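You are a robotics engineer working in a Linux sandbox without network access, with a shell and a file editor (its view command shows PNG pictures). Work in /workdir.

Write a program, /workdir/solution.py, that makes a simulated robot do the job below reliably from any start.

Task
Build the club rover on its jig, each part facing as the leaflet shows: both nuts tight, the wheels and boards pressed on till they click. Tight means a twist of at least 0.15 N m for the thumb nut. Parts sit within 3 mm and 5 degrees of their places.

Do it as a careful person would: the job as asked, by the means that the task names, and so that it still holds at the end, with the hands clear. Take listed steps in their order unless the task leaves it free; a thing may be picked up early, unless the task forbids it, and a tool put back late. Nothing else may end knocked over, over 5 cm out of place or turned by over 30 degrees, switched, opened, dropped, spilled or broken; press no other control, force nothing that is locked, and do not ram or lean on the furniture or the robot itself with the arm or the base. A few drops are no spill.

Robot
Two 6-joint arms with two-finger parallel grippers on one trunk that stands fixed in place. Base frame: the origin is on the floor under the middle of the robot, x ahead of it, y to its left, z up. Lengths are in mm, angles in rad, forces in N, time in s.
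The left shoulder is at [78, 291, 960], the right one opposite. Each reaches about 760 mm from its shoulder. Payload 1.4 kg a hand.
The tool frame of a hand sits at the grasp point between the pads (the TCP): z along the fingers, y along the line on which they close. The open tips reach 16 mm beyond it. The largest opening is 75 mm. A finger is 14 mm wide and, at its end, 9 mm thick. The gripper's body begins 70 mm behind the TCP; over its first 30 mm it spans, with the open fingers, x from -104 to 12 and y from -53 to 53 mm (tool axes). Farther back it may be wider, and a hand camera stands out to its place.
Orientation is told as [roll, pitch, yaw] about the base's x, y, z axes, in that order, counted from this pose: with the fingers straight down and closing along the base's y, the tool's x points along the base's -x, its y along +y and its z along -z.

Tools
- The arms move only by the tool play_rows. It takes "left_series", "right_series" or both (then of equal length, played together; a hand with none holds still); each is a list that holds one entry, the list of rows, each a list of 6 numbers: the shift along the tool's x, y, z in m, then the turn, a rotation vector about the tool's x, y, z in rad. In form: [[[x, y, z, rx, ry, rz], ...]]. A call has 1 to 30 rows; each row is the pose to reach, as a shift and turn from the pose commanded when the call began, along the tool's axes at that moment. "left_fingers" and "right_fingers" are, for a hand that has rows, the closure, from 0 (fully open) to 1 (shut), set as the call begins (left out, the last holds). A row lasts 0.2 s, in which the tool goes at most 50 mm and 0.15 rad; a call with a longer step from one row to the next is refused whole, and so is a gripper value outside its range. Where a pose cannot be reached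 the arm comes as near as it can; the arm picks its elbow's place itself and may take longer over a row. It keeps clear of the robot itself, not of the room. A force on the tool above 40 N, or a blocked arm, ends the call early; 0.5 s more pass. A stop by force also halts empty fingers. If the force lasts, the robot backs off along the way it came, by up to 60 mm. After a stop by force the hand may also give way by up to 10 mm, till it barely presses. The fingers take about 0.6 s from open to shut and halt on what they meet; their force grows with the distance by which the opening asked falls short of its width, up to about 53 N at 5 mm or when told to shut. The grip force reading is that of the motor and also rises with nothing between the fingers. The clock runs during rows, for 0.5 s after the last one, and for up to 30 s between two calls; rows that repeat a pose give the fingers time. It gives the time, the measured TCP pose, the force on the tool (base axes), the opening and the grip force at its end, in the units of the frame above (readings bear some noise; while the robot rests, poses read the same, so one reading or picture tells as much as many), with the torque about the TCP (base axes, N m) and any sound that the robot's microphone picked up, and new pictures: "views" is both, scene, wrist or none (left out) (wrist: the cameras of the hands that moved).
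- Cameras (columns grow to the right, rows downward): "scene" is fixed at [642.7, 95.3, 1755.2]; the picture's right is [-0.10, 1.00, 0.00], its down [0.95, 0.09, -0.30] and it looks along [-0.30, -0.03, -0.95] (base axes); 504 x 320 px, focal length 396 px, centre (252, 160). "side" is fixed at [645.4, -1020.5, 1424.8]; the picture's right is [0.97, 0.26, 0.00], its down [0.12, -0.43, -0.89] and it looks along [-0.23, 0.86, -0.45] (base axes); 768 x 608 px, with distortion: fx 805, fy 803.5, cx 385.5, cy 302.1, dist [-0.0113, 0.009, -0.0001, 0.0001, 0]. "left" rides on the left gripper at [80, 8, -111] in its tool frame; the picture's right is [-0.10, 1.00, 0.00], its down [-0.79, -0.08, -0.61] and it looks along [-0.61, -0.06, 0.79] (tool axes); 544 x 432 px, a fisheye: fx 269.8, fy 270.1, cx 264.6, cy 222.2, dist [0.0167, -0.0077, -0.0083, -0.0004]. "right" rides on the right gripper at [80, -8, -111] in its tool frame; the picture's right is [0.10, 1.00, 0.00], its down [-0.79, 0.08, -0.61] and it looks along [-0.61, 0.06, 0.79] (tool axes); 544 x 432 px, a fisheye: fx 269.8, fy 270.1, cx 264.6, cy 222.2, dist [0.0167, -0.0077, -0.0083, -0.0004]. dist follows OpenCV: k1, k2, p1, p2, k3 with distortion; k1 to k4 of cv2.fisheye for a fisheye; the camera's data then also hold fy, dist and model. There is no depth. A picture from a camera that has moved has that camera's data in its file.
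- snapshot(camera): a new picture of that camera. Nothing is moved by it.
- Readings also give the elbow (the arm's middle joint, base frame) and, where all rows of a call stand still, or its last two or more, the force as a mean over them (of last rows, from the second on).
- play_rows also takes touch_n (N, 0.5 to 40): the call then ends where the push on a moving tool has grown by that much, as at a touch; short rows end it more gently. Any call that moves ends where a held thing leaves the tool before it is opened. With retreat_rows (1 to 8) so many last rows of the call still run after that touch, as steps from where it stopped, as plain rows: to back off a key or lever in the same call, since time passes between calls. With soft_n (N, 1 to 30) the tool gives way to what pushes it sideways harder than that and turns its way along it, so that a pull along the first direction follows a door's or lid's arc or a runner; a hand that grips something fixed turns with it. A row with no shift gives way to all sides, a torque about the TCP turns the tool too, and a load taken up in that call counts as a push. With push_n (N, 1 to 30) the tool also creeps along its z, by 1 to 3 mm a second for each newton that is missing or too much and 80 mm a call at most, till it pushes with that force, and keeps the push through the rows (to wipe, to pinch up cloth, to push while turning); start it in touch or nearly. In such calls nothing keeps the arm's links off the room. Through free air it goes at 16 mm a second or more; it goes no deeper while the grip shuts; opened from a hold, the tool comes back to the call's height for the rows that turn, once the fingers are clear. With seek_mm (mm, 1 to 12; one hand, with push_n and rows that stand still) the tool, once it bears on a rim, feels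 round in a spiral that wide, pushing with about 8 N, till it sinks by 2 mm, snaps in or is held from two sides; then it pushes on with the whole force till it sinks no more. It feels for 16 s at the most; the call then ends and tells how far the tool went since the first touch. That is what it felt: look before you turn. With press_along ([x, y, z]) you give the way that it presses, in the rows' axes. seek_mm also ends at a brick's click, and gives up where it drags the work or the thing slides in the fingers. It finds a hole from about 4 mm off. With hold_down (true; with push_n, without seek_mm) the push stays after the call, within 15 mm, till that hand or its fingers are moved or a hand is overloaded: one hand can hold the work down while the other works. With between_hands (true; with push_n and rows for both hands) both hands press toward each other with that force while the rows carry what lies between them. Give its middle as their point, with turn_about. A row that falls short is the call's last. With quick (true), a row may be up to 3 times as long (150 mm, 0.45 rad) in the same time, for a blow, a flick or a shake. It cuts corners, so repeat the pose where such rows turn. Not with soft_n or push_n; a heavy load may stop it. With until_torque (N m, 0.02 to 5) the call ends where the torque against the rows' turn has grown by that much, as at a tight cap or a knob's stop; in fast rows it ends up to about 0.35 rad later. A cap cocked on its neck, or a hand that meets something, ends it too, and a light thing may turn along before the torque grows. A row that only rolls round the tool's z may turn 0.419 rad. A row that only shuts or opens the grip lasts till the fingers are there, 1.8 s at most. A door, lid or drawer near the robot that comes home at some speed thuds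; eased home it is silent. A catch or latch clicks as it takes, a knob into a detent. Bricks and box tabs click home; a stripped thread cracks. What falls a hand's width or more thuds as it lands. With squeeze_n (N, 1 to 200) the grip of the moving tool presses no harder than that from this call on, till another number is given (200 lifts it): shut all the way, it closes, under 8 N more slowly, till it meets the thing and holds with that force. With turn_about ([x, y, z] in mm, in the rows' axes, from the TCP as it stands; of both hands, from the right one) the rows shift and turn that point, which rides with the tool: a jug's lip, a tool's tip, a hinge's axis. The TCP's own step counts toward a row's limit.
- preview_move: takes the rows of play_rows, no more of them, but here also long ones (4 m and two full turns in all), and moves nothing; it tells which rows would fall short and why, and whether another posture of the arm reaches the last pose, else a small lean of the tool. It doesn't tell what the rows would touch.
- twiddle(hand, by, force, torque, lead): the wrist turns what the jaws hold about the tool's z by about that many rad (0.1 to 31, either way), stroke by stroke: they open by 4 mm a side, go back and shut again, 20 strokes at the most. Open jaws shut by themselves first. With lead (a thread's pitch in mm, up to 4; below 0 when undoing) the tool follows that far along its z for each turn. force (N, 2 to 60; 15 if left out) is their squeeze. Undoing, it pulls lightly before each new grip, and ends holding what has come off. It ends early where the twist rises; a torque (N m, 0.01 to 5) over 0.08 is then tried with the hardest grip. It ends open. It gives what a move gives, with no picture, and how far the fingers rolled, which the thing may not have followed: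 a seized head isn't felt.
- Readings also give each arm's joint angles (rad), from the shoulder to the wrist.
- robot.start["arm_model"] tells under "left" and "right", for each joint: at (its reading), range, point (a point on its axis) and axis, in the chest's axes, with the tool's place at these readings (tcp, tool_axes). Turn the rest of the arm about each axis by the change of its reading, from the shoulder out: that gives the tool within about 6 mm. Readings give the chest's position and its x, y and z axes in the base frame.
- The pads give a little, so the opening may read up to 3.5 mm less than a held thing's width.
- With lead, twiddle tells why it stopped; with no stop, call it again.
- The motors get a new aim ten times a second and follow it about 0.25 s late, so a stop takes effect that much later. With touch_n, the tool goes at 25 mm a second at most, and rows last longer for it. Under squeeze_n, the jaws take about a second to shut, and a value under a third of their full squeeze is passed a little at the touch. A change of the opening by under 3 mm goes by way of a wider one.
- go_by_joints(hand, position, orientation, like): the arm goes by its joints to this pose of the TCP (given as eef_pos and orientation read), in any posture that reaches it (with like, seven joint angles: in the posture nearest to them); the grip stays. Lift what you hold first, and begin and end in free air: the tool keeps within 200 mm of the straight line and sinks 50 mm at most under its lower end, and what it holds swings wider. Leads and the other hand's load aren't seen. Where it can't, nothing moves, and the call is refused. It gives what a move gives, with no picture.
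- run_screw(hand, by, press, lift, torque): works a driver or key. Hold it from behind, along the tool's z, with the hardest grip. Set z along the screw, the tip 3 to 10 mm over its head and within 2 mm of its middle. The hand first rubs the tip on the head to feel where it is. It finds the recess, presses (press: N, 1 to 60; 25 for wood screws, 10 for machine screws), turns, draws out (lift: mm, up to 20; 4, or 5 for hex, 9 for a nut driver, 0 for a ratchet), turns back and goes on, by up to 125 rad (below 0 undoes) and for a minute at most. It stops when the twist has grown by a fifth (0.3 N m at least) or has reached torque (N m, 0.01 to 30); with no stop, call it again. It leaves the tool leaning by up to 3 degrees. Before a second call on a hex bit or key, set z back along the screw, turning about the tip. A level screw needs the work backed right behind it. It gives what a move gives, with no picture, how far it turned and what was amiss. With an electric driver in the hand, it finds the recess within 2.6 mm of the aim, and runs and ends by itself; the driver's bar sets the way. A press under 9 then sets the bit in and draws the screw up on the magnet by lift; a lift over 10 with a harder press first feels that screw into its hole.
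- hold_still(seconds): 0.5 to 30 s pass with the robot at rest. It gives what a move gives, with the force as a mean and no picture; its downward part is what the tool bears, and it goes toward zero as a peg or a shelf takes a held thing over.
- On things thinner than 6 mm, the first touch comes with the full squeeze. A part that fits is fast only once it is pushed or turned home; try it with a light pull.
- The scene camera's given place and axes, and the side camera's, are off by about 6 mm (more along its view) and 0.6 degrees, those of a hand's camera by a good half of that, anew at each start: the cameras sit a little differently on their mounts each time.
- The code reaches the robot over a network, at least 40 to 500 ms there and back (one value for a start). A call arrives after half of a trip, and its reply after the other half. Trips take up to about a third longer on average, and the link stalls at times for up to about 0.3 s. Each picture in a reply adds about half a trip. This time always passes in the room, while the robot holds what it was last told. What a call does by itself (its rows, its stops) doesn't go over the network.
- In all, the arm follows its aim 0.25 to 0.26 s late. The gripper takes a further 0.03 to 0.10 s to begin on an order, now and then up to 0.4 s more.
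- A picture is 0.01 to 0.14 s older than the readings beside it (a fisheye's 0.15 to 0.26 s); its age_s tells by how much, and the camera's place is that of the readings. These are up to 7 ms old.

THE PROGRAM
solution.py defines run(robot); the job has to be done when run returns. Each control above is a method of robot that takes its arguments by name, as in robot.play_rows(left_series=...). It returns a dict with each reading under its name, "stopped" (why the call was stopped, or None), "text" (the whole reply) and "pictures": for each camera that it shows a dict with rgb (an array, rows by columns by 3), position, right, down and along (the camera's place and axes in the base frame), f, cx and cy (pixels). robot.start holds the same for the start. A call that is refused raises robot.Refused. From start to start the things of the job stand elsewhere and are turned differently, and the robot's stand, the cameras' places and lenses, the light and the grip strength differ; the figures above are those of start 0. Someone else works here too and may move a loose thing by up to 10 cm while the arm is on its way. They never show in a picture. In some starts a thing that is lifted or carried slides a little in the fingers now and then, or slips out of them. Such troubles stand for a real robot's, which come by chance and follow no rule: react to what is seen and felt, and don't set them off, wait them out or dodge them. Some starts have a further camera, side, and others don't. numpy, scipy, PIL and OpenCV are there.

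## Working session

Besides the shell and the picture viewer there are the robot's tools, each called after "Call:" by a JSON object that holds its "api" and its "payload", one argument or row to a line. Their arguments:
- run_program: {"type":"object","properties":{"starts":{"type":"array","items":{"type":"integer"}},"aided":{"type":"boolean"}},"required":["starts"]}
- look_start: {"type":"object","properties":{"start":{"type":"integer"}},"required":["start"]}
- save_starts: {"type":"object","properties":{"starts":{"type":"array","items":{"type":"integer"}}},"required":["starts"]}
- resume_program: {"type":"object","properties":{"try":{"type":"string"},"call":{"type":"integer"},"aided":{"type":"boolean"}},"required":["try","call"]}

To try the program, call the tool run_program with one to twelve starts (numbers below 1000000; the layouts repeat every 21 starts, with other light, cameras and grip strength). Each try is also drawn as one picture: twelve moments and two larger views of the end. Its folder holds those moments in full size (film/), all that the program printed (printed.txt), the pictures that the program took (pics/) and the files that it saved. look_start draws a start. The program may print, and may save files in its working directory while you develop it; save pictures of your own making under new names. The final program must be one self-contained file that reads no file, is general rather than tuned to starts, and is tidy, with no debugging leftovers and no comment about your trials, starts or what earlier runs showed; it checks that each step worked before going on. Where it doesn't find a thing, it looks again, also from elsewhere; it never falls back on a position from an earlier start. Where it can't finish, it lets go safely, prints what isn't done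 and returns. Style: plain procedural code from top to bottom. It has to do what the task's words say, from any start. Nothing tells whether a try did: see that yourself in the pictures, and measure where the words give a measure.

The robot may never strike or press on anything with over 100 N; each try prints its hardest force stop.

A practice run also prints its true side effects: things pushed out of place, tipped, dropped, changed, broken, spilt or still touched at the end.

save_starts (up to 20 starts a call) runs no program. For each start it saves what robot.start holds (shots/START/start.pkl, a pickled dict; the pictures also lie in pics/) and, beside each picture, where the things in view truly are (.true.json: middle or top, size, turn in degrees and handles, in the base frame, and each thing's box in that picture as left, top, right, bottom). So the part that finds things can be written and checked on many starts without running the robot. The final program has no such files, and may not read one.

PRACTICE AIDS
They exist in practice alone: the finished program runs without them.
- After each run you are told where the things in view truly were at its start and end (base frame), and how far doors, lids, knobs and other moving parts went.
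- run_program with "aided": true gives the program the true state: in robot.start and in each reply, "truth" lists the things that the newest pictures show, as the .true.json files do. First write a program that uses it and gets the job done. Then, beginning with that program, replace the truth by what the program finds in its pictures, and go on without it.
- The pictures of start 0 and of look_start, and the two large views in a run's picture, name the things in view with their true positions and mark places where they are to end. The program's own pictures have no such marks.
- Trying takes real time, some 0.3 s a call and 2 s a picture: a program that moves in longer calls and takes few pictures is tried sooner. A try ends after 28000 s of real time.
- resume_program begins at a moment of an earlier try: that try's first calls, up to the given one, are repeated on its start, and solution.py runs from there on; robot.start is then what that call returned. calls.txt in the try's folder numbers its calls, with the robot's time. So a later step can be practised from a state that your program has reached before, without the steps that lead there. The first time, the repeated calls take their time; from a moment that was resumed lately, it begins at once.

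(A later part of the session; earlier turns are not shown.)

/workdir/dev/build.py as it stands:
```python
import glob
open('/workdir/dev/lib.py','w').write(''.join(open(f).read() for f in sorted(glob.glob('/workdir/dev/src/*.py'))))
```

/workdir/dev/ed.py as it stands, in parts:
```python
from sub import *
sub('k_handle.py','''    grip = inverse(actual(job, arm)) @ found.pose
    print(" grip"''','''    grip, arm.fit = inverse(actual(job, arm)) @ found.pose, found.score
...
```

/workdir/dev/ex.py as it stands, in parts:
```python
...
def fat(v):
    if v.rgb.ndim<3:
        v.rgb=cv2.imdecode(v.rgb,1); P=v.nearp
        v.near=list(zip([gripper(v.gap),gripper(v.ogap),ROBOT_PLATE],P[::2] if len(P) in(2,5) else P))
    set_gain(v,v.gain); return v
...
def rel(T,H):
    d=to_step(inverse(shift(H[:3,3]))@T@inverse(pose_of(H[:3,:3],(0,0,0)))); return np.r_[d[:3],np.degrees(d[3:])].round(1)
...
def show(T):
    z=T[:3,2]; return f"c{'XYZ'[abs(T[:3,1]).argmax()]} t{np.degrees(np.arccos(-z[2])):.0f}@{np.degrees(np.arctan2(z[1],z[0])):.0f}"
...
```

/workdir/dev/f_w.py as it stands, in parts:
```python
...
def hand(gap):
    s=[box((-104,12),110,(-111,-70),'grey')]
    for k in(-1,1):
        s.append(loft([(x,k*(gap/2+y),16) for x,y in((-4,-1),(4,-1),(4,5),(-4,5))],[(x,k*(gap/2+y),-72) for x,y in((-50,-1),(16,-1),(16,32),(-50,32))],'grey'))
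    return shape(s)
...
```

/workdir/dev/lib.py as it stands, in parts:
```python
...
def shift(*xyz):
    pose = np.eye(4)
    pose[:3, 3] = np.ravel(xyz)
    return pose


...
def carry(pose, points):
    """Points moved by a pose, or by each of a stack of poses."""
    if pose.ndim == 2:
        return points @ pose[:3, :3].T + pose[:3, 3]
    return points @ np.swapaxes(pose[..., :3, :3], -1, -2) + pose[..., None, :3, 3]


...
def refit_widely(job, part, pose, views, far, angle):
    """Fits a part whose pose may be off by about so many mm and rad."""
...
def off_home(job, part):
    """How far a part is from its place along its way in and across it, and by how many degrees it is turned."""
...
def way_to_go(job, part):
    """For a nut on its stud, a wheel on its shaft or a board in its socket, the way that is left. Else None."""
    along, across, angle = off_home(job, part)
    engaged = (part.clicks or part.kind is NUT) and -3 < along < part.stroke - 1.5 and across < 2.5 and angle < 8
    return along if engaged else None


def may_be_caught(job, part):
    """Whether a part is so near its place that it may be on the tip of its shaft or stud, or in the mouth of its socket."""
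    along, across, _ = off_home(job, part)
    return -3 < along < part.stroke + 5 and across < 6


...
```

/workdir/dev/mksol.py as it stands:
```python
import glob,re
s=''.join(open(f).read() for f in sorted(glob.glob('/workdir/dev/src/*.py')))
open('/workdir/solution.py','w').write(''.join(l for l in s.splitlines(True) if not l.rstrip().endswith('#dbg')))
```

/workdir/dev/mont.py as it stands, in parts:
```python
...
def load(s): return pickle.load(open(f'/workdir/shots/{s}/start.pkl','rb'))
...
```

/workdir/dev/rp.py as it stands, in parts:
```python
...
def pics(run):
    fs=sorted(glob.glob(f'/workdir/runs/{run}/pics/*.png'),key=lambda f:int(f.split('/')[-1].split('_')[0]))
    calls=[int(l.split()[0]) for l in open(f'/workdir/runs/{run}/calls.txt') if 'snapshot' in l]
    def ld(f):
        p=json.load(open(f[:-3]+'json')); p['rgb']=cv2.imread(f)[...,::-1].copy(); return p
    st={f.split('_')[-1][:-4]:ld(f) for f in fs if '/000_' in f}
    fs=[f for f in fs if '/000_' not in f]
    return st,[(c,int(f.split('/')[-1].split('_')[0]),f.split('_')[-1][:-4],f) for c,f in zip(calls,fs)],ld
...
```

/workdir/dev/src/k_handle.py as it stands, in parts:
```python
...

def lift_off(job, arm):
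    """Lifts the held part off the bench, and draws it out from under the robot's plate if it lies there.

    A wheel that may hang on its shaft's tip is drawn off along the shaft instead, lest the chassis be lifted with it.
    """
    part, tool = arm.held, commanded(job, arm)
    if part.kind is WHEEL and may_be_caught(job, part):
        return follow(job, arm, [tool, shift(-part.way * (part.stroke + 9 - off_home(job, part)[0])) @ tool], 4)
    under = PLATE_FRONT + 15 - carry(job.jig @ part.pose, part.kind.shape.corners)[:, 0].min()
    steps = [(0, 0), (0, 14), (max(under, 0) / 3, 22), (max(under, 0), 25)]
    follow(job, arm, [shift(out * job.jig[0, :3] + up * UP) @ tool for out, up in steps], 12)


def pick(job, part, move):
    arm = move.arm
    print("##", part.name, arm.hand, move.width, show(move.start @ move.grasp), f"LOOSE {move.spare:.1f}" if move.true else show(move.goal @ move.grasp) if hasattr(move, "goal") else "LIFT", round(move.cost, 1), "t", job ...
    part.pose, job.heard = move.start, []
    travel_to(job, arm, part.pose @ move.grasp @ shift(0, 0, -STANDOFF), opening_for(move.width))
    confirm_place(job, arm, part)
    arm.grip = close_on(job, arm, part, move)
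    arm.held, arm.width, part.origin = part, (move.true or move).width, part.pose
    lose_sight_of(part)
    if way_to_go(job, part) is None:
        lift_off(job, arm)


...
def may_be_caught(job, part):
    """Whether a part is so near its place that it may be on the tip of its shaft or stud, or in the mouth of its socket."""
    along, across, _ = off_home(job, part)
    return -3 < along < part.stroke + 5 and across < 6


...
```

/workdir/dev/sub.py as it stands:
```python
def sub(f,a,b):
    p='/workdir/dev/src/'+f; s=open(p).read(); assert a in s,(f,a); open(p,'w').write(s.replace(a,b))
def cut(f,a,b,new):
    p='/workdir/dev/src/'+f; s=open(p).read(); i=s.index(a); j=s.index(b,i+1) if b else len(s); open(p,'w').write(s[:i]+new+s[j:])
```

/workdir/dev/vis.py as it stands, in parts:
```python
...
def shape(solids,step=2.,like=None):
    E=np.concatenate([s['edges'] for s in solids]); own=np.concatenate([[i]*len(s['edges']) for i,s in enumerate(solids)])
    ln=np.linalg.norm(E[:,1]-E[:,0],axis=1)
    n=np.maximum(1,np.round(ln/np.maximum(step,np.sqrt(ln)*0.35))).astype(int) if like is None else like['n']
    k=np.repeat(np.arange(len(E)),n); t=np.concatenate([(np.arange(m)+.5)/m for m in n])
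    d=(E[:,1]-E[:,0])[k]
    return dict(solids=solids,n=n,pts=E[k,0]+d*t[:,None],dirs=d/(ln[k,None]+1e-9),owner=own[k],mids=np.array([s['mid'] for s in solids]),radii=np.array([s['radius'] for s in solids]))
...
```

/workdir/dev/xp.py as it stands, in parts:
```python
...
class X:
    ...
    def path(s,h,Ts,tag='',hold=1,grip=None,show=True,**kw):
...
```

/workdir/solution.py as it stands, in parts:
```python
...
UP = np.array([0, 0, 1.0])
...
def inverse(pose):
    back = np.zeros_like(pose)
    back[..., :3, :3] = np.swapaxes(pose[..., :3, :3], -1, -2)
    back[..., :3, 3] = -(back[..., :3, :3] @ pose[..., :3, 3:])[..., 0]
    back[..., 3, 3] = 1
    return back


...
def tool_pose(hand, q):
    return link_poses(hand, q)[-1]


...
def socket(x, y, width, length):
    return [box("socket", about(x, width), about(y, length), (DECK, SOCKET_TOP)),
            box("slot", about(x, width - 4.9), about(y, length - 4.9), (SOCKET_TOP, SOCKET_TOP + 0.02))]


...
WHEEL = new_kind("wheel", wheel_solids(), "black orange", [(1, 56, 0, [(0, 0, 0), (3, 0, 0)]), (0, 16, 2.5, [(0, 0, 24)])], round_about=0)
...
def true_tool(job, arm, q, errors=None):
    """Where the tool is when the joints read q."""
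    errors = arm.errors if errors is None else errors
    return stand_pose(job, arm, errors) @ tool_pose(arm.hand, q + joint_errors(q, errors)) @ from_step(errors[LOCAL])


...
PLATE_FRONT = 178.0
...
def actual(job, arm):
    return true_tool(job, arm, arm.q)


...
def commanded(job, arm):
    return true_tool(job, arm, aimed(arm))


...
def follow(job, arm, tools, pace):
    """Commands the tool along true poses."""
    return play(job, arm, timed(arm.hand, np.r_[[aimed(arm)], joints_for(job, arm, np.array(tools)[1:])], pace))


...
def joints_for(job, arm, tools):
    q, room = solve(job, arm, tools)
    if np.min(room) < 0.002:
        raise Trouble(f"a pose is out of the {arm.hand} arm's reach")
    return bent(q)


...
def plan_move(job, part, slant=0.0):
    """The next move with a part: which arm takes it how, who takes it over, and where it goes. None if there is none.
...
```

```bash
cd /workdir/dev; export OMP_NUM_THREADS=1 OPENBLAS_NUM_THREADS=1; grep -n "def slim" -A14 ex.py; grep -n "def restore" -A16 ex.py; grep -n "def locate" -A48 src/i_search.py
```

```text
20:def slim(v):
21-    return Record(**{**vars(v),'image':None,'rgb':cv2.imencode('.jpg',v.rgb,[cv2.IMWRITE_JPEG_QUALITY,97,cv2.IMWRITE_JPEG_SAMPLING_FACTOR,cv2.IMWRITE_JPEG_SAMPLING_FACTOR_444])[1],'near':[],'nearp':[T for _,T in v.near],'ogap':getattr(v,'ogap',75)})
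22-def fat(v):
23-    if v.rgb.ndim<3:
24-        v.rgb=cv2.imdecode(v.rgb,1); P=v.nearp
25-        v.near=list(zip([gripper(v.gap),gripper(v.ogap),ROBOT_PLATE],P[::2] if len(P) in(2,5) else P))
26-    set_gain(v,v.gain); return v
27-def save():
28-    pickle.dump([slim(v) for v in VIEWS],open('views.pkl','wb'))
29-def loadviews(run):
30-    return [fat(v) for v in pickle.load(open(f'/workdir/runs/{run}/views.pkl','rb'))]
31-NAMES={'battery holder':'battery holder','motor':'gear motor','clamp':'motor clamp','thumb nut':'thumb nut','wheel':'drive wheel','controller':'controller board','line sensor':'line sensor','sonar':'sonar module'}
32-def rel(T,H):
33-    d=to_step(inverse(shift(H[:3,3]))@T@inverse(pose_of(H[:3,:3],(0,0,0)))); return np.r_[d[:3],np.degrees(d[3:])].round(1)
34-def wrench(job,arm):
40:def restore(robot,run,name):
41-    d=pickle.load(open(f'/workdir/runs/{run}/ck_{name}.pkl','rb')); job=Record(robot=Spy(robot) if robot else None,heard=[],clicks=sum(p['done'] for p in d['parts'][6:]),jig=d['jig'],chassis=d.get('chassis',EYE),setting=d.get('setting',SETTING),parts=new_parts(),arms={},leaflet=d.get('leaflet',[shift(x,184,0) for x in (-40,40)]))
42-    if robot: job.robot.n=d['n']
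43-    for p,e in zip(job.parts,d['parts']): vars(p).update(e); p.views=[fat(v) for v in p.views]
44-    for h,a in d['arms'].items():
45-        job.arms[h]=Record(**{'lead':np.zeros(6),**a})
46-        if a['held'] is not None: job.arms[h].held=job.parts[a['held']]
47-    return job
48-def layout(robot):
49-    T=robot.start['truth']; T=T['things'] if isinstance(T,dict) else T
50-    c=np.array([t['centre'] for t in T if t['name']=='battery holder'][0])
51-    return int(np.argmin([norm(c-[t['centre'] for t in things(s) if t['name']=='battery holder'][0]) for s in range(21)]))
52-def show(T):
53-    z=T[:3,2]; return f"c{'XYZ'[abs(T[:3,1]).argmax()]} t{np.degrees(np.arccos(-z[2])):.0f}@{np.degrees(np.arctan2(z[1],z[0])):.0f}"
54-lib.rel,lib.show,lib.wrench=rel,show,wrench
55-def trial(robot,which,first=None,early=True):
56-    import traceback
298:def locate(job, part):
299-    """Makes sure of how a loose part lies. If it isn't where it was, it is sought round about, then on the whole bench."""
300-    if part.pose is not None and part.plain:
301-        return
302-    for radius in (0, 140, 1000, 1000)[0 if part.spot is not None else 2:]:
303-        if radius:
304-            part.pose = None
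305-            views = survey(job, bench_points(UP if part.spot is None else part.spot, radius))
306-            if not find_part(job, part, views):
307-                continue
308-        found = look_closely(job, part, part.spot, part.views)
309-        if convincing(found):
310-            return note_place(job, part, found)
311-    part.pose = None
312-    raise Trouble(f"the {part.name} is nowhere to be seen")
313-
314-
315-def lose_sight_of(part):
316-    """What was known about a part's pose no longer holds."""
317-    part.views, part.plain = [], False
318-    if part.pose is not None:
319-        part.spot = carry(part.pose, part.kind.middle)
```

```bash
cd /workdir/dev; export OMP_NUM_THREADS=1 OPENBLAS_NUM_THREADS=1; cat > t6.py <<'E'
from rp import *
job,V=pickle.load(open('r477.pkl','rb'))
for n in (7,8,9,10): job.parts[n].done=False; job.parts[n].pose=None
p=job.parts[7]
vs=[fat(V[i]) for i in V if 582<=i<=600]
for out in (3,7):
  for v in vs:
    f=refit_widely(job,p,shift(out,0,0)@p.home,[v],3,.1); p.pose=f.pose
    print(out,v.call,v.hand,round(f.score,2),np.round(off_home(job,p),1),way_to_go(job,p),may_be_caught(job,p))
E
timeout 200 python3 t6.py; sed -n 525,560p ../runs/068_start477/calls.txt | cut -c1-170
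```

```text
3 529 right 0.58 [5.7 2.8 3.9] None True
3 530 left 0.76 [0.9 4.7 2.2] None True
3 533 left 0.77 [3.6 6.6 2.6] None False
3 535 left 0.72 [5.6 8.3 5. ] None False
3 537 left 0.81 [2.2 7.3 4.6] None False
3 545 left 0.67 [2.8 0.9 3.9] 2.7601309955518047 True
3 547 left 0.32 [ 3.6  4.9 11.9] None True
7 529 right 0.77 [6.9 9.5 2.2] None False
7 530 left 0.76 [2.9 6.2 1.4] None False
7 533 left 0.8 [5.  7.8 1.9] None False
7 535 left 0.83 [7.6 9.6 2.3] None False
7 537 left 0.83 [4.4 8.4 3.1] None False
7 545 left 0.67 [5.4 1.7 3.9] 5.369295210177469 True
7 547 left 0.32 [ 7.1  4.  12.6] None True
525 1256.6 s play_rows
526 1258.2 s play_rows
527 1260.2 s play_rows
528 1262.5 s play_rows
529 1263.2 s snapshot
530 1264.2 s snapshot
531 1270.5 s play_rows
532 1272.8 s play_rows
533 1273.6 s snapshot
534 1276.9 s play_rows
535 1277.6 s snapshot
536 1283.6 s play_rows
537 1284.3 s snapshot
538 1286.8 s play_rows
539 1288.2 s play_rows
540 1289.5 s play_rows
541 1290.7 s play_rows
542 1292.0 s play_rows
543 1294.0 s play_rows
544 1295.6 s play_rows
545 1296.4 s snapshot
546 1305.0 s play_rows
547 1305.7 s snapshot
548 1307.6 s play_rows
549 1309.0 s play_rows
550 1310.5 s play_rows
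551 1312.0 s play_rows
552 1313.4 s play_rows
553 1315.5 s play_rows
554 1316.3 s snapshot
555 1319.0 s play_rows
556 1319.8 s snapshot
557 1326.6 s play_rows
558 1331.7 s play_rows
559 1332.5 s snapshot
560 1334.6 s play_rows
```

```bash
cd /workdir/dev; export OMP_NUM_THREADS=1 OPENBLAS_NUM_THREADS=1; cat > t6.py <<'E'
from rp import *
job,V=pickle.load(open('r477.pkl','rb'))
for n in (7,8,9,10): job.parts[n].done=False; job.parts[n].pose=None
p=job.parts[7]
print([(i,v.call,v.hand[0]) for i,v in V.items() if i<640])
for ids in ((582,583),(582,583,586,588,590),(586,588,590)):
  vs=[fat(V[i]) for i in ids]
  for out in (3,7):
    f=refit_widely(job,p,shift(out,0,-3)@p.home,vs,3,.1); p.pose=f.pose
    print(ids,out,round(f.score,2),np.round(off_home(job,p),1),rel(p.pose,p.home))
print(carry(job.jig,p.home[:3,3]))
E
timeout 200 python3 t6.py; cat ../runs/068_start477/printed.txt
```

```text
[(468, 418, 'l'), (471, 421, 'l'), (480, 430, 'l'), (482, 432, 'r'), (492, 441, 'l'), (493, 442, 'r'), (495, 444, 'r'), (502, 451, 'r'), (504, 453, 'l'), (515, 464, 'r'), (516, 465, 'l'), (518, 467, 'r'), (519, 468, 'l'), (531, 479, 'r'), (532, 480, 'l'), (534, 482, 'r'), (535, 483, 'l'), (537, 485, 'l'), (547, 495, 'r'), (548, 496, 'l'), (550, 498, 'r'), (551, 499, 'l'), (562, 510, 'r'), (563, 511, 'l'), (565, 513, 'r'), (566, 514, 'r'), (567, 515, 'l'), (582, 529, 'r'), (583, 530, 'l'), (586, 533, 'l'), (588, 535, 'l'), (590, 537, 'l'), (598, 545, 'l'), (600, 547, 'l'), (607, 554, 'l'), (610, 556, 'l'), (613, 559, 'r'), (619, 565, 'r'), (621, 567, 'l'), (632, 578, 'r'), (633, 579, 'l'), (635, 581, 'r'), (636, 582, 'l')]
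(582, 583) 3 0.78 [6.9 9.8 2.1] [ 6.9  4.1 -8.9  0.6  0.3  2.1]
(582, 583) 7 0.78 [6.9 9.8 2. ] [ 6.9  4.1 -8.8  2.   0.3  2. ]
(582, 583, 586, 588, 590) 3 0.77 [7.2 9.5 1.7] [ 7.2  4.1 -8.5  1.7  0.5  1.7]
(582, 583, 586, 588, 590) 7 0.77 [7.2 9.5 1.7] [ 7.2  4.1 -8.5  5.4  0.6  1.6]
(586, 588, 590) 3 0.81 [7.7 9.8 2.1] [ 7.7  4.4 -8.8  1.1  0.5  2. ]
(586, 588, 590) 7 0.81 [7.7 9.8 2.1] [ 7.7  4.4 -8.7  5.8  0.6  2. ]
[619.1   83.71 784.8 ]
the left motor is not where it was; trying again
The rover is built.
```

```bash
cd /workdir/dev; export OMP_NUM_THREADS=1 OPENBLAS_NUM_THREADS=1; python3 - <<'E'
from sub import *
cut('k_handle.py','def lift_off(job, arm):','def pick(job, part, move):','''def lift_off(job, arm):
    """Lifts the held part off the bench, and draws it out from under the robot's plate if it lies there.

    A wheel that stands against its shaft is first drawn away from it, lest the chassis be lifted too.
    """
    part, tool = arm.held, commanded(job, arm)
    if part.kind is WHEEL and may_be_caught(job, part):
        follow(job, arm, [tool, shift(-part.way * (part.stroke + 9 - off_home(job, part)[0])) @ tool], 4)
        tool = commanded(job, arm)
    under = PLATE_FRONT + 15 - carry(job.jig @ part.pose, part.kind.shape.corners)[:, 0].min()
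    steps = [(0, 0), (0, 14), (max(under, 0) / 3, 22), (max(under, 0), 25)]
    follow(job, arm, [shift(out * job.jig[0, :3] + up * UP) @ tool for out, up in steps], 12)


''')
sub('k_handle.py','''    """Whether a part is so near its place that it may be on the tip of its shaft or stud, or in the mouth of its socket."""''','''    """Whether a part is so near its place that it may catch on its shaft, stud or socket."""''')
sub('k_handle.py','along < part.stroke + 5 and across < 6','along < part.stroke + 5 and across < 22')
E
python3 build.py; cat > t6.py <<'E'
from rp import *
job,V=pickle.load(open('r477.pkl','rb'))
for n in (7,8,9,10): job.parts[n].done=False; job.parts[n].pose=None
p=job.parts[7]; p.pose=shift(7.2,4.1,-7)@p.home
mv=plan_move(job,p); print(mv.arm.hand,mv.width,mv.final,show(mv.start@mv.grasp),may_be_caught(job,p))
arm=mv.arm; arm.held=p; arm.grip=inverse(mv.grasp); p.pose=mv.start
q=joints_for(job,arm,mv.start@mv.grasp); arm.q=q; arm.aim=tool_pose(arm.hand,q)
def play(job,arm,path,gap=None,**o):
    for r in path: print((true_tool(job,arm,r)@arm.grip-p.home)[:3,3].round(1))
    arm.q=path[-1]; arm.aim=tool_pose(arm.hand,arm.q); p.pose=actual(job,arm)@arm.grip; print()
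lib.play=play
lib.lift_off(job,arm)
E
timeout 200 python3 t6.py; python3 mksol.py; cd ..; diff solution.py dev/solution_068.py; python3 -m pyflakes solution.py 2>/dev/null
```

```text
1967,1975c1967,1969
<     """Lifts the held part off the bench, and draws it out from under the robot's plate if it lies there.
< 
<     A wheel that stands against its shaft is first drawn away from it, lest the chassis be lifted too.
<     """
<     part, tool = arm.held, commanded(job, arm)
<     if part.kind is WHEEL and may_be_caught(job, part):
<         follow(job, arm, [tool, shift(-part.way * (part.stroke + 9 - off_home(job, part)[0])) @ tool], 4)
<         tool = commanded(job, arm)
<     under = PLATE_FRONT + 15 - carry(job.jig @ part.pose, part.kind.shape.corners)[:, 0].min()
---
>     """Lifts the held part off the bench, and draws it out from under the robot's plate if it lies there."""
>     under = PLATE_FRONT + 15 - carry(job.jig @ arm.held.pose, arm.held.kind.shape.corners)[:, 0].min()
>     tool = commanded(job, arm)
2213,2218d2206
< def may_be_caught(job, part):
<     """Whether a part is so near its place that it may catch on its shaft, stud or socket."""
<     along, across, _ = off_home(job, part)
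<     return -3 < along < part.stroke + 5 and across < 22
< 
< 
2457c2445
<         back = -arm.held.way * 14 if arm.held is not None and may_be_caught(job, arm.held) else -tool[:3, 2] * 20
---
>         back = -arm.held.way * 14 if arm.held is not None and way_to_go(job, arm.held) is not None else -tool[:3, 2] * 20
Traceback (most recent call last):
  File "/workdir/dev/t6.py", line 5, in <module>
    mv=plan_move(job,p); print(mv.arm.hand,mv.width,mv.final,show(mv.start@mv.grasp),may_be_caught(job,p))
                               ^^^^^^
AttributeError: 'NoneType' object has no attribute 'arm'
```

```bash
cd /workdir/dev; export OMP_NUM_THREADS=1 OPENBLAS_NUM_THREADS=1; sed -i 's/mv=plan_move(job,p); print(mv.arm.hand,mv.width,mv.final,/mv=plan_fetch(job,p); print(mv.arm.hand,mv.width,mv.true is None,/' t6.py; timeout 200 python3 t6.py
```

```text
right 20.0 False cX t53@85 True
[ 7.2  4.1 -2.1]
[7.2 4.1 7.7]
[ 7.2  4.1 14.6]
[ 7.2  4.1 18. ]
```

```bash
cd /workdir/dev; export OMP_NUM_THREADS=1 OPENBLAS_NUM_THREADS=1; sed -i 's/^p=job.parts\[7\];/p=job.parts[7]; p.kind=WHEEL;/' t6.py; timeout 200 python3 t6.py
```

```text
right 20.0 False cX t53@85 True
[ 8.9  4.1 -7. ]
[12.4  4.1 -7. ]
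[14.8  4.1 -7. ]
[16.   4.1 -7. ]

[16.   4.1 -2.1]
[16.   4.1  7.7]
[16.   4.1 14.6]
[16.   4.1 18. ]
```

```bash
cd /workdir; ls runs | sed 's/.*start//' | sort -n | uniq | tail -32 | tr '\n' ' '; python3 -c "import ast;ast.parse(open('solution.py').read())"; grep -c dbg solution.py
```

```text
332 353 420 423 424 426 435 437 442 443 446 447 448 450 451 454 455 456 458 461 462 465 466 470 473 474 477 478 480 481 495 499 0
```

Call:
{"api": "run_program", "payload": {
  "starts": [463,464,467,468,469,471]
}}

```text
start 463: the program ran to its end; ended at 1400 s after 601 calls; force stops 0; side effects: none; picture: runs/069_start463/film.png
truly, at the start (base frame, mm): battery holder middle [313.0, 343.0, 760.0], turned 0.0 degrees; gear motor middle [401.0, 286.0, 761.0], turned 86.0 degrees; gear motor middle [400.0, -27.0, 761.0], turned 94.0 degrees; motor clamp middle [396.0, 390.0, 762.0], turned -90.0 degrees; thumb nut middle [636.0, 361.0, 747.0], turned -44.0 degrees; thumb nut middle [360.0, 199.0, 757.0], turned 57.0 degrees; drive wheel middle [540.0, 290.0, 778.0], turned 180.0 degrees; drive wheel middle [540.0, -30.0, 778.0], turned 0.0 degrees; controller board middle [612.0, -106.0, 762.0], turned 90.0 degrees; line sensor middle [290.0, 134.0, 751.0], turned 107.0 degrees; sonar module middle [581.0, -219.0, 758.0], turned -62.0 degrees; rover chassis middle [475.0, 130.0, 787.0], turned -90.0 degrees; green work board middle [466.0, 130.0, 757.0], turned -90.0 degrees; knurled nut middle [569.0, -295.0, 757.0], turned 180.0 degrees; red banana plug middle [570.0, 510.0, 746.0], turned 94.0 degrees; red banana plug middle [570.0, 550.0, 746.0], turned 117.0 degrees
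truly, at the end (base frame, mm): battery holder middle [523.0, 130.0, 784.0], turned -90.0 degrees; gear motor middle [521.0, 184.0, 785.0], turned 90.0 degrees; gear motor middle [521.0, 77.0, 785.0], turned 90.0 degrees; motor clamp middle [531.0, 131.0, 800.0], turned -88.0 degrees; thumb nut middle [531.0, 157.0, 811.0], turned -71.0 degrees; thumb nut middle [531.0, 103.0, 811.0], turned -91.0 degrees; drive wheel middle [541.0, 200.0, 785.0], turned 8.0 degrees; drive wheel middle [541.0, 61.0, 785.0], turned 5.0 degrees; controller board middle [455.0, 130.0, 789.0], turned -90.0 degrees; line sensor middle [385.0, 130.0, 779.0], turned -90.0 degrees; sonar module middle [413.0, 131.0, 792.0], turned -90.0 degrees
the right thumb nut is not where it was; trying again
The rover is built.

start 464: the program ran to its end; ended at 1403 s after 604 calls; force stops 0; side effects: none; picture: runs/069_start464/film.png
truly, at the start (base frame, mm): battery holder middle [597.0, 331.0, 760.0], turned 14.0 degrees; gear motor middle [451.0, 136.0, 761.0], turned 84.0 degrees; gear motor middle [450.0, -177.0, 761.0], turned 96.0 degrees; motor clamp middle [446.0, 240.0, 762.0], turned -90.0 degrees; thumb nut middle [367.0, 11.0, 757.0], turned 96.0 degrees; thumb nut middle [525.0, 365.0, 747.0], turned -70.0 degrees; drive wheel middle [590.0, 140.0, 778.0], turned 180.0 degrees; drive wheel middle [590.0, -180.0, 778.0], turned 0.0 degrees; controller board middle [363.0, -268.0, 762.0], turned -73.0 degrees; line sensor middle [425.0, -361.0, 762.0], turned -46.0 degrees; sonar module middle [559.0, -425.0, 747.0], turned -5.0 degrees; knurled nut middle [619.0, -445.0, 757.0], turned 180.0 degrees; yellow banana plug middle [620.0, 424.0, 746.0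], turned -95.0 degrees; yellow banana plug middle [620.0, 464.0, 746.0], turned 91.0 degrees; red banana plug middle [620.0, 400.0, 746.0], turned 117.0 degrees; black banana plug middle [620.0, 488.0, 746.0], turned 112.0 degrees
truly, at the end (base frame, mm): battery holder middle [575.0, -17.0, 786.0], turned 92.0 degrees; gear motor middle [571.0, 36.0, 785.0], turned 90.0 degrees; gear motor middle [575.0, -70.0, 789.0], turned -91.0 degrees; motor clamp middle [583.0, -16.0, 802.0], turned -87.0 degrees; thumb nut middle [584.0, -43.0, 814.0], turned -108.0 degrees; thumb nut middle [582.0, 11.0, 812.0], turned 168.0 degrees; drive wheel middle [591.0, 54.0, 784.0], turned 168.0 degrees; drive wheel middle [597.0, -86.0, 789.0], turned -6.0 degrees; controller board middle [507.0, -20.0, 791.0], turned -88.0 degrees; line sensor middle [438.0, -23.0, 781.0], turned -87.0 degrees; sonar module middle [465.0, -22.0, 794.0], turned -87.0 degrees
The rover is built.

start 467: the program ran to its end; ended at 1542 s after 657 calls; force stops 0; side effects: none; picture: runs/069_start467/film.png
truly, at the start (base frame, mm): battery holder middle [567.0, 204.0, 760.0], turned -41.0 degrees; gear motor middle [451.0, 36.0, 761.0], turned 83.0 degrees; gear motor middle [450.0, -277.0, 761.0], turned 96.0 degrees; motor clamp middle [446.0, 140.0, 762.0], turned -90.0 degrees; thumb nut middle [684.0, 161.0, 749.0], turned -41.0 degrees; thumb nut middle [377.0, 182.0, 757.0], turned -153.0 degrees; drive wheel middle [590.0, 40.0, 778.0], turned 180.0 degrees; drive wheel middle [589.0, -280.0, 778.0], turned 0.0 degrees; controller board middle [364.0, -209.0, 762.0], turned -48.0 degrees; line sensor middle [676.0, -430.0, 762.0], turned -94.0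 degrees; sonar module middle [496.0, -459.0, 758.0], turned 158.0 degrees; black banana plug middle [620.0, 428.0, 746.0], turned 91.0 degrees; black banana plug middle [620.0, 388.0, 746.0], turned 112.0 degrees; yellow banana plug middle [620.0, 364.0, 746.0], turned 91.0 degrees; yellow banana plug middle [620.0, 324.0, 746.0], turned -95.0 degrees; red banana plug middle [620.0, 300.0, 746.0], turned 117.0 degrees
truly, at the end (base frame, mm): battery holder middle [573.0, -120.0, 784.0], turned 90.0 degrees; gear motor middle [571.0, -66.0, 785.0], turned 90.0 degrees; gear motor middle [572.0, -173.0, 785.0], turned 91.0 degrees; motor clamp middle [581.0, -120.0, 800.0], turned -88.0 degrees; thumb nut middle [581.0, -147.0, 811.0], turned -46.0 degrees; thumb nut middle [581.0, -93.0, 811.0], turned 131.0 degrees; drive wheel middle [591.0, -49.0, 785.0], turned 178.0 degrees; drive wheel middle [593.0, -189.0, 785.0], turned 3.0 degrees; controller board middle [505.0, -120.0, 789.0], turned -89.0 degrees; line sensor middle [436.0, -120.0, 779.0], turned -90.0 degrees; sonar module middle [463.0, -121.0, 792.0], turned -89.0 degrees
truly, parts that move: brown mailer left front ear turns from 90 (shut) to 0 (open) degrees: -0 at the start, -0 to -0 on the way, -0 at the end; brown mailer front wall turns from 90 (shut) to 0 (open) degrees: 0 at the start, 0 to 0 on the way, 0 at the end
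the line sensor is not between the fingers; trying again
The rover is built.

start 468: the program ran to its end; ended at 1606 s after 654 calls; force stops 0; side effects: none; picture: runs/069_start468/film.png
truly, at the start (base frame, mm): battery holder middle [554.0, 268.0, 757.0], turned -10.0 degrees; gear motor middle [556.0, 132.0, 761.0], turned 39.0 degrees; gear motor middle [335.0, -90.0, 761.0], turned 50.0 degrees; motor clamp middle [626.0, 208.0, 762.0], turned -135.0 degrees; thumb nut middle [619.0, 95.0, 757.0], turned 94.0 degrees; thumb nut middle [774.0, 225.0, 747.0], turned 104.0 degrees; drive wheel middle [657.0, 36.0, 778.0], turned 135.0 degrees; drive wheel middle [431.0, -191.0, 778.0], turned -45.0 degrees; controller board middle [259.0, -43.0, 756.0], turned -28.0 degrees; line sensor middle [377.0, -339.0, 762.0], turned -21.0 degrees; sonar module middle [474.0, -152.0, 758.0], turned 38.0 degrees; rover chassis middle [499.0, -32.0, 787.0], turned -135.0 degrees; green work board middle [492.0, -25.0, 757.0], turned -135.0 degrees; knurled nut middle [264.0, -399.0, 757.0], turned 135.0 degrees; rover leaflet middle [669.0, -257.0, 873.0], turned -133.0 degrees
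truly, at the end (base frame, mm): battery holder middle [533.0, -65.0, 784.0], turned -135.0 degrees; gear motor middle [569.0, -26.0, 785.0], turned 45.0 degrees; gear motor middle [494.0, -102.0, 785.0], turned 45.0 degrees; motor clamp middle [537.0, -71.0, 800.0], turned -134.0 degrees; thumb nut middle [519.0, -90.0, 811.0], turned 35.0 degrees; thumb nut middle [557.0, -52.0, 811.0], turned -48.0 degrees; drive wheel middle [595.0, -29.0, 785.0], turned -42.0 degrees; drive wheel middle [496.0, -128.0, 785.0], turned 132.0 degrees; controller board middle [484.0, -17.0, 789.0], turned -136.0 degrees; line sensor middle [435.0, 32.0, 779.0], turned -135.0 degrees; sonar module middle [455.0, 13.0, 792.0], turned -135.0 degrees; class computer middle [284.0, -552.0, 777.0], turned -45.0 degrees; knurled nut middle [264.0, -399.0, 757.0], turned 135.0 degrees; repair board middle [351.0, -570.0, 745.0], turned -45.0 degrees; fan middle [390.0, -694.0, 757.0], turned -33.0 degrees; air duct middle [476.0, -618.0, 757.0], turned -45.0 degrees
truly, parts that move: brown mailer front wall turns from 90 (shut) to 0 (open) degrees: 0 at the start, 0 to 0 on the way, 0 at the end; brown mailer right front ear turns from 90 (shut) to 0 (open) degrees: -0 at the start, -0 to -0 on the way, -0 at the end; brown mailer left front ear turns from 90 (shut) to 0 (open) degrees: -0 at the start, -0 to -0 on the way, -0 at the end
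the right motor is not where it was; trying again
the right arm finds no clear way; trying again
The rover is built.

start 469: the program ran to its end; ended at 1181 s after 518 calls; force stops 0; side effects: none; picture: runs/069_start469/film.png
truly, at the start (base frame, mm): battery holder middle [315.0, 240.0, 760.0], turned 142.0 degrees; gear motor middle [401.0, 286.0, 761.0], turned 86.0 degrees; gear motor middle [400.0, -27.0, 761.0], turned 94.0 degrees; motor clamp middle [396.0, 390.0, 762.0], turned -90.0 degrees; thumb nut middle [600.0, 313.0, 757.0], turned -58.0 degrees; thumb nut middle [324.0, 458.0, 757.0], turned 0.0 degrees; drive wheel middle [540.0, 290.0, 778.0], turned 180.0 degrees; drive wheel middle [540.0, -30.0, 778.0], turned 0.0 degrees; controller board middle [642.0, -131.0, 762.0], turned -70.0 degrees; line sensor middle [340.0, -97.0, 762.0], turned 49.0 degrees; sonar module middle [583.0, -61.0, 758.0], turned -98.0 degrees; rover chassis middle [475.0, 130.0, 787.0], turned -90.0 degrees; green work board middle [466.0, 130.0, 757.0], turned -90.0 degrees; knurled nut middle [569.0, -295.0, 757.0], turned 180.0 degrees
truly, at the end (base frame, mm): battery holder middle [522.0, 130.0, 784.0], turned 90.0 degrees; gear motor middle [521.0, 183.0, 785.0], turned 89.0 degrees; gear motor middle [521.0, 77.0, 785.0], turned 91.0 degrees; motor clamp middle [530.0, 130.0, 800.0], turned -90.0 degrees; thumb nut middle [531.0, 103.0, 811.0], turned -138.0 degrees; thumb nut middle [531.0, 157.0, 811.0], turned 49.0 degrees; drive wheel middle [541.0, 200.0, 785.0], turned 174.0 degrees; drive wheel middle [541.0, 60.0, 785.0], turned 168.0 degrees; controller board middle [455.0, 130.0, 789.0], turned -90.0 degrees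; line sensor middle [385.0, 130.0, 779.0], turned -90.0 degrees; sonar module middle [412.0, 130.0, 793.0], turned -91.0 degrees
the left thumb nut is not where it was; trying again
the controller is not where it was; trying again
The rover is built.

start 471: the program ran to its end; ended at 1663 s after 599 calls; force stops 0; side effects: none; picture: runs/069_start471/film.png
truly, at the start (base frame, mm): battery holder middle [389.0, 327.0, 760.0], turned -82.0 degrees; gear motor middle [451.0, 236.0, 761.0], turned 84.0 degrees; gear motor middle [450.0, -77.0, 761.0], turned 96.0 degrees; motor clamp middle [446.0, 340.0, 762.0], turned -90.0 degrees; thumb nut middle [630.0, 336.0, 757.0], turned -175.0 degrees; thumb nut middle [572.0, 408.0, 757.0], turned -152.0 degrees; drive wheel middle [590.0, 240.0, 778.0], turned 180.0 degrees; drive wheel middle [590.0, -80.0, 778.0], turned 0.0 degrees; controller board middle [478.0, -257.0, 762.0], turned -166.0 degrees; line sensor middle [342.0, 87.0, 751.0], turned 74.0 degrees; sonar module middle [656.0, 4.0, 758.0], turned 124.0 degrees; knurled nut middle [619.0, -345.0, 757.0], turned 180.0 degrees
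truly, at the end (base frame, mm): battery holder middle [573.0, 80.0, 784.0], turned -90.0 degrees; gear motor middle [571.0, 133.0, 785.0], turned 90.0 degrees; gear motor middle [571.0, 27.0, 785.0], turned 91.0 degrees; motor clamp middle [581.0, 79.0, 800.0], turned 92.0 degrees; thumb nut middle [581.0, 53.0, 811.0], turned 142.0 degrees; thumb nut middle [581.0, 107.0, 811.0], turned 153.0 degrees; drive wheel middle [592.0, 150.0, 785.0], turned 177.0 degrees; drive wheel middle [592.0, 10.0, 785.0], turned 2.0 degrees; controller board middle [505.0, 80.0, 789.0], turned -90.0 degrees; line sensor middle [435.0, 80.0, 779.0], turned -91.0 degrees; sonar module middle [463.0, 80.0, 792.0], turned -90.0 degrees
the left arm was stopped: stopped in row 12 (left hand): the held thing left the tool; the commanded pose is now the measured one; trying again
The rover is built.
```

View /workdir/runs/069_start464/film.png

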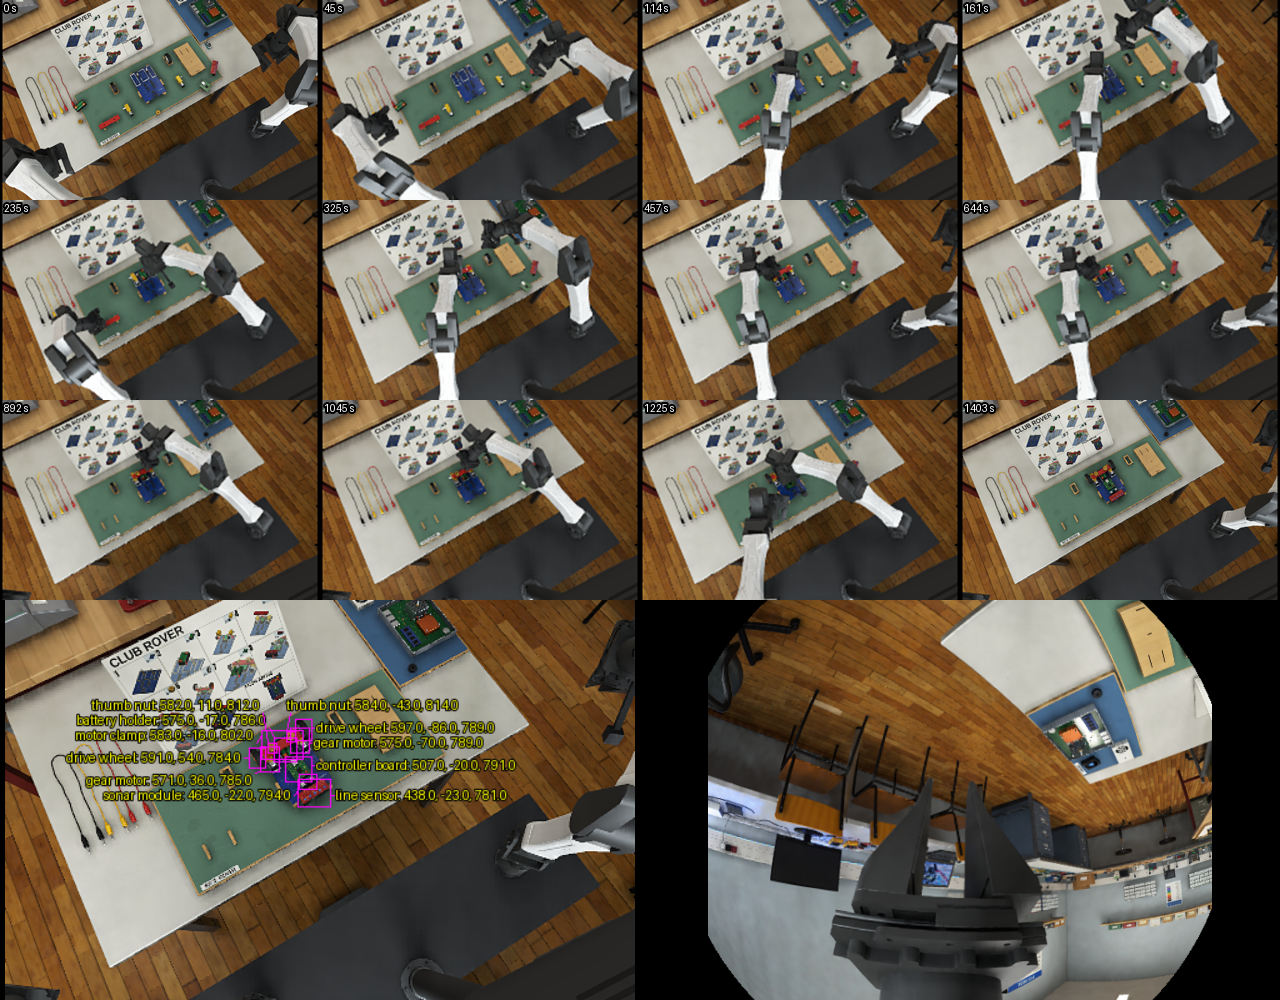

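```bash
cd /workdir/dev; cat cs.py; python3 - <<'E'
from rp import *
st,ps,ld=pics('069_start464')
print([(c,i,h[0]) for c,i,h,f in ps])
E
grep -v "play_rows\|snapshot" ../runs/069_start464/calls.txt | head
```

```text
import sys,json,glob,cv2,numpy as np
sys.path.insert(0,'/workdir/dev')
from lib import *
def cr(run,name,p,r,k=320):
    f=glob.glob(f'/workdir/runs/{run}/pics/{name}_*.png')[0]
    pic=json.load(open(f[:-3]+'json')); pic['rgb']=cv2.imread(f)
    v=new_view(pic,camera_pose(pic))
    P=carry(inverse(v.pose),np.asarray(p,float)); D=norm(P); d=P/D; x=unit(np.cross(d,v.pose[2,:3])); y=np.cross(d,x)
    g=np.linspace(-r,r,k); X,Y=np.meshgrid(g,g); u=project(v,P+X[...,None]*x+Y[...,None]*y).astype(np.float32)
    im=cv2.remap(v.rgb,u,None,cv2.INTER_CUBIC); im=np.clip(255*(im/255.)**0.75,0,255).astype(np.uint8)
    cv2.putText(im,f.split('/')[-1][:-4],(3,14),0,.5,(0,255,255),1); return im
if __name__=='__main__':
    run=sys.argv[1]; p=eval(sys.argv[2]); r=float(sys.argv[3]); n=int(sys.argv[4])
    ims=[cr(run,a,p,r,1600//n) for a in sys.argv[5:]]
    ims+=[ims[0]*0]*(-len(ims)%n)
    cv2.imwrite('/workdir/v/a.png',np.vstack([np.hstack(ims[i:i+n]) for i in range(0,len(ims),n)]))
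[(6, 8, 'l'), (8, 10, 'l'), (10, 13, 'l'), (12, 15, 'l'), (14, 18, 'l'), (16, 21, 'l'), (18, 23, 'r'), (20, 26, 'r'), (22, 29, 'r'), (24, 31, 'r'), (26, 34, 'r'), (28, 36, 'r'), (30, 39, 'r'), (32, 42, 'l'), (39, 51, 'l'), (41, 53, 'r'), (52, 67, 'l'), (53, 68, 'r'), (55, 71, 'l'), (64, 81, 'l'), (66, 84, 'r'), (77, 96, 'l'), (78, 98, 'r'), (81, 102, 'r'), (88, 110, 'r'), (90, 112, 'l'), (100, 123, 'r'), (101, 124, 'l'), (103, 127, 'l'), (111, 136, 'l'), (113, 138, 'r'), (124, 150, 'l'), (125, 151, 'r'), (127, 154, 'l'), (129, 156, 'l'), (131, 159, 'l'), (133, 161, 'l'), (142, 171, 'l'), (144, 173, 'r'), (156, 186, 'l'), (157, 187, 'r'), (172, 204, 'l'), (173, 205, 'r'), (175, 207, 'r'), (183, 216, 'l'), (184, 217, 'r'), (189, 222, 'l'), (190, 223, 'r'), (193, 227, 'l'), (258, 300, 'l'), (261, 303, 'l'), (263, 305, 'l'), (266, 309, 'r'), (274, 317, 'r'), (276, 319, 'l'), (284, 328, 'r'), (285, 329, 'l'), (290, 334, 'r'), (291, 335, 'l'), (294, 338, 'r'), (410, 461, 'r'), (412, 463, 'l'), (414, 465, 'l'), (423, 474, 'l'), (425, 476, 'r'), (437, 489, 'l'), (438, 490, 'r'), (441, 493, 'r'), (447, 499, 'r'), (449, 501, 'l'), (462, 514, 'r'), (463, 515, 'l'), (465, 517, 'r'), (466, 518, 'l'), (475, 528, 'r'), (476, 529, 'l'), (478, 531, 'r'), (479, 532, 'l'), (481, 534, 'l'), (496, 549, 'r'), (497, 550, 'l'), (499, 552, 'r'), (506, 559, 'r'), (508, 562, 'l'), (515, 569, 'r'), (516, 570, 'l'), (518, 572, 'r'), (526, 580, 'r'), (528, 582, 'l'), (541, 595, 'r'), (542, 596, 'l'), (544, 598, 'r'), (553, 608, 'r'), (556, 611, 'l'), (558, 613, 'l'), (569, 624, 'l'), (571, 626, 'l'), (573, 628, 'r'), (584, 640, 'l'), (585, 641, 'r'), (587, 643, 'l'), (588, 644, 'r'), (601, 657, 'l'), (602, 658, 'r')]
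1 1.7 s go_by_joints
3 5.6 s go_by_joints
259 664.3 s go_by_joints
420 1071.1 s go_by_joints
```

```bash
cd /workdir; export OMP_NUM_THREADS=1 OPENBLAS_NUM_THREADS=1; python3 dev/cs.py 069_start464 "(585,-80,785)" 75 4 489 490 499 501 514 515 517 518 528 529 531 532 534 549 550 562; sed -n 447,498p runs/069_start464/calls.txt | tr '\n' ';'
```

```text
447 1123.7 s snapshot;448 1128.7 s play_rows;449 1129.5 s snapshot;450 1131.6 s play_rows;451 1132.9 s play_rows;452 1134.2 s play_rows;453 1135.6 s play_rows;454 1137.7 s play_rows;455 1139.3 s play_rows;456 1140.8 s play_rows;457 1142.2 s play_rows;458 1143.5 s play_rows;459 1144.8 s play_rows;460 1146.2 s play_rows;461 1147.5 s play_rows;462 1148.4 s snapshot;463 1149.4 s snapshot;464 1151.5 s play_rows;465 1152.3 s snapshot;466 1153.3 s snapshot;467 1155.3 s play_rows;468 1156.7 s play_rows;469 1158.8 s play_rows;470 1160.2 s play_rows;471 1161.5 s play_rows;472 1163.0 s play_rows;473 1164.3 s play_rows;474 1165.7 s play_rows;475 1166.5 s snapshot;476 1167.6 s snapshot;477 1169.6 s play_rows;478 1170.4 s snapshot;479 1171.5 s snapshot;480 1174.9 s play_rows;481 1175.7 s snapshot;482 1177.7 s play_rows;483 1179.0 s play_rows;484 1180.4 s play_rows;485 1181.7 s play_rows;486 1183.9 s play_rows;487 1185.4 s play_rows;488 1187.0 s play_rows;489 1188.3 s play_rows;490 1189.7 s play_rows;491 1191.1 s play_rows;492 1192.4 s play_rows;493 1194.0 s play_rows;494 1195.5 s play_rows;495 1197.1 s play_rows;496 1197.9 s snapshot;497 1198.9 s snapshot;498 1204.0 s play_rows;
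```

View /workdir/v/a.png

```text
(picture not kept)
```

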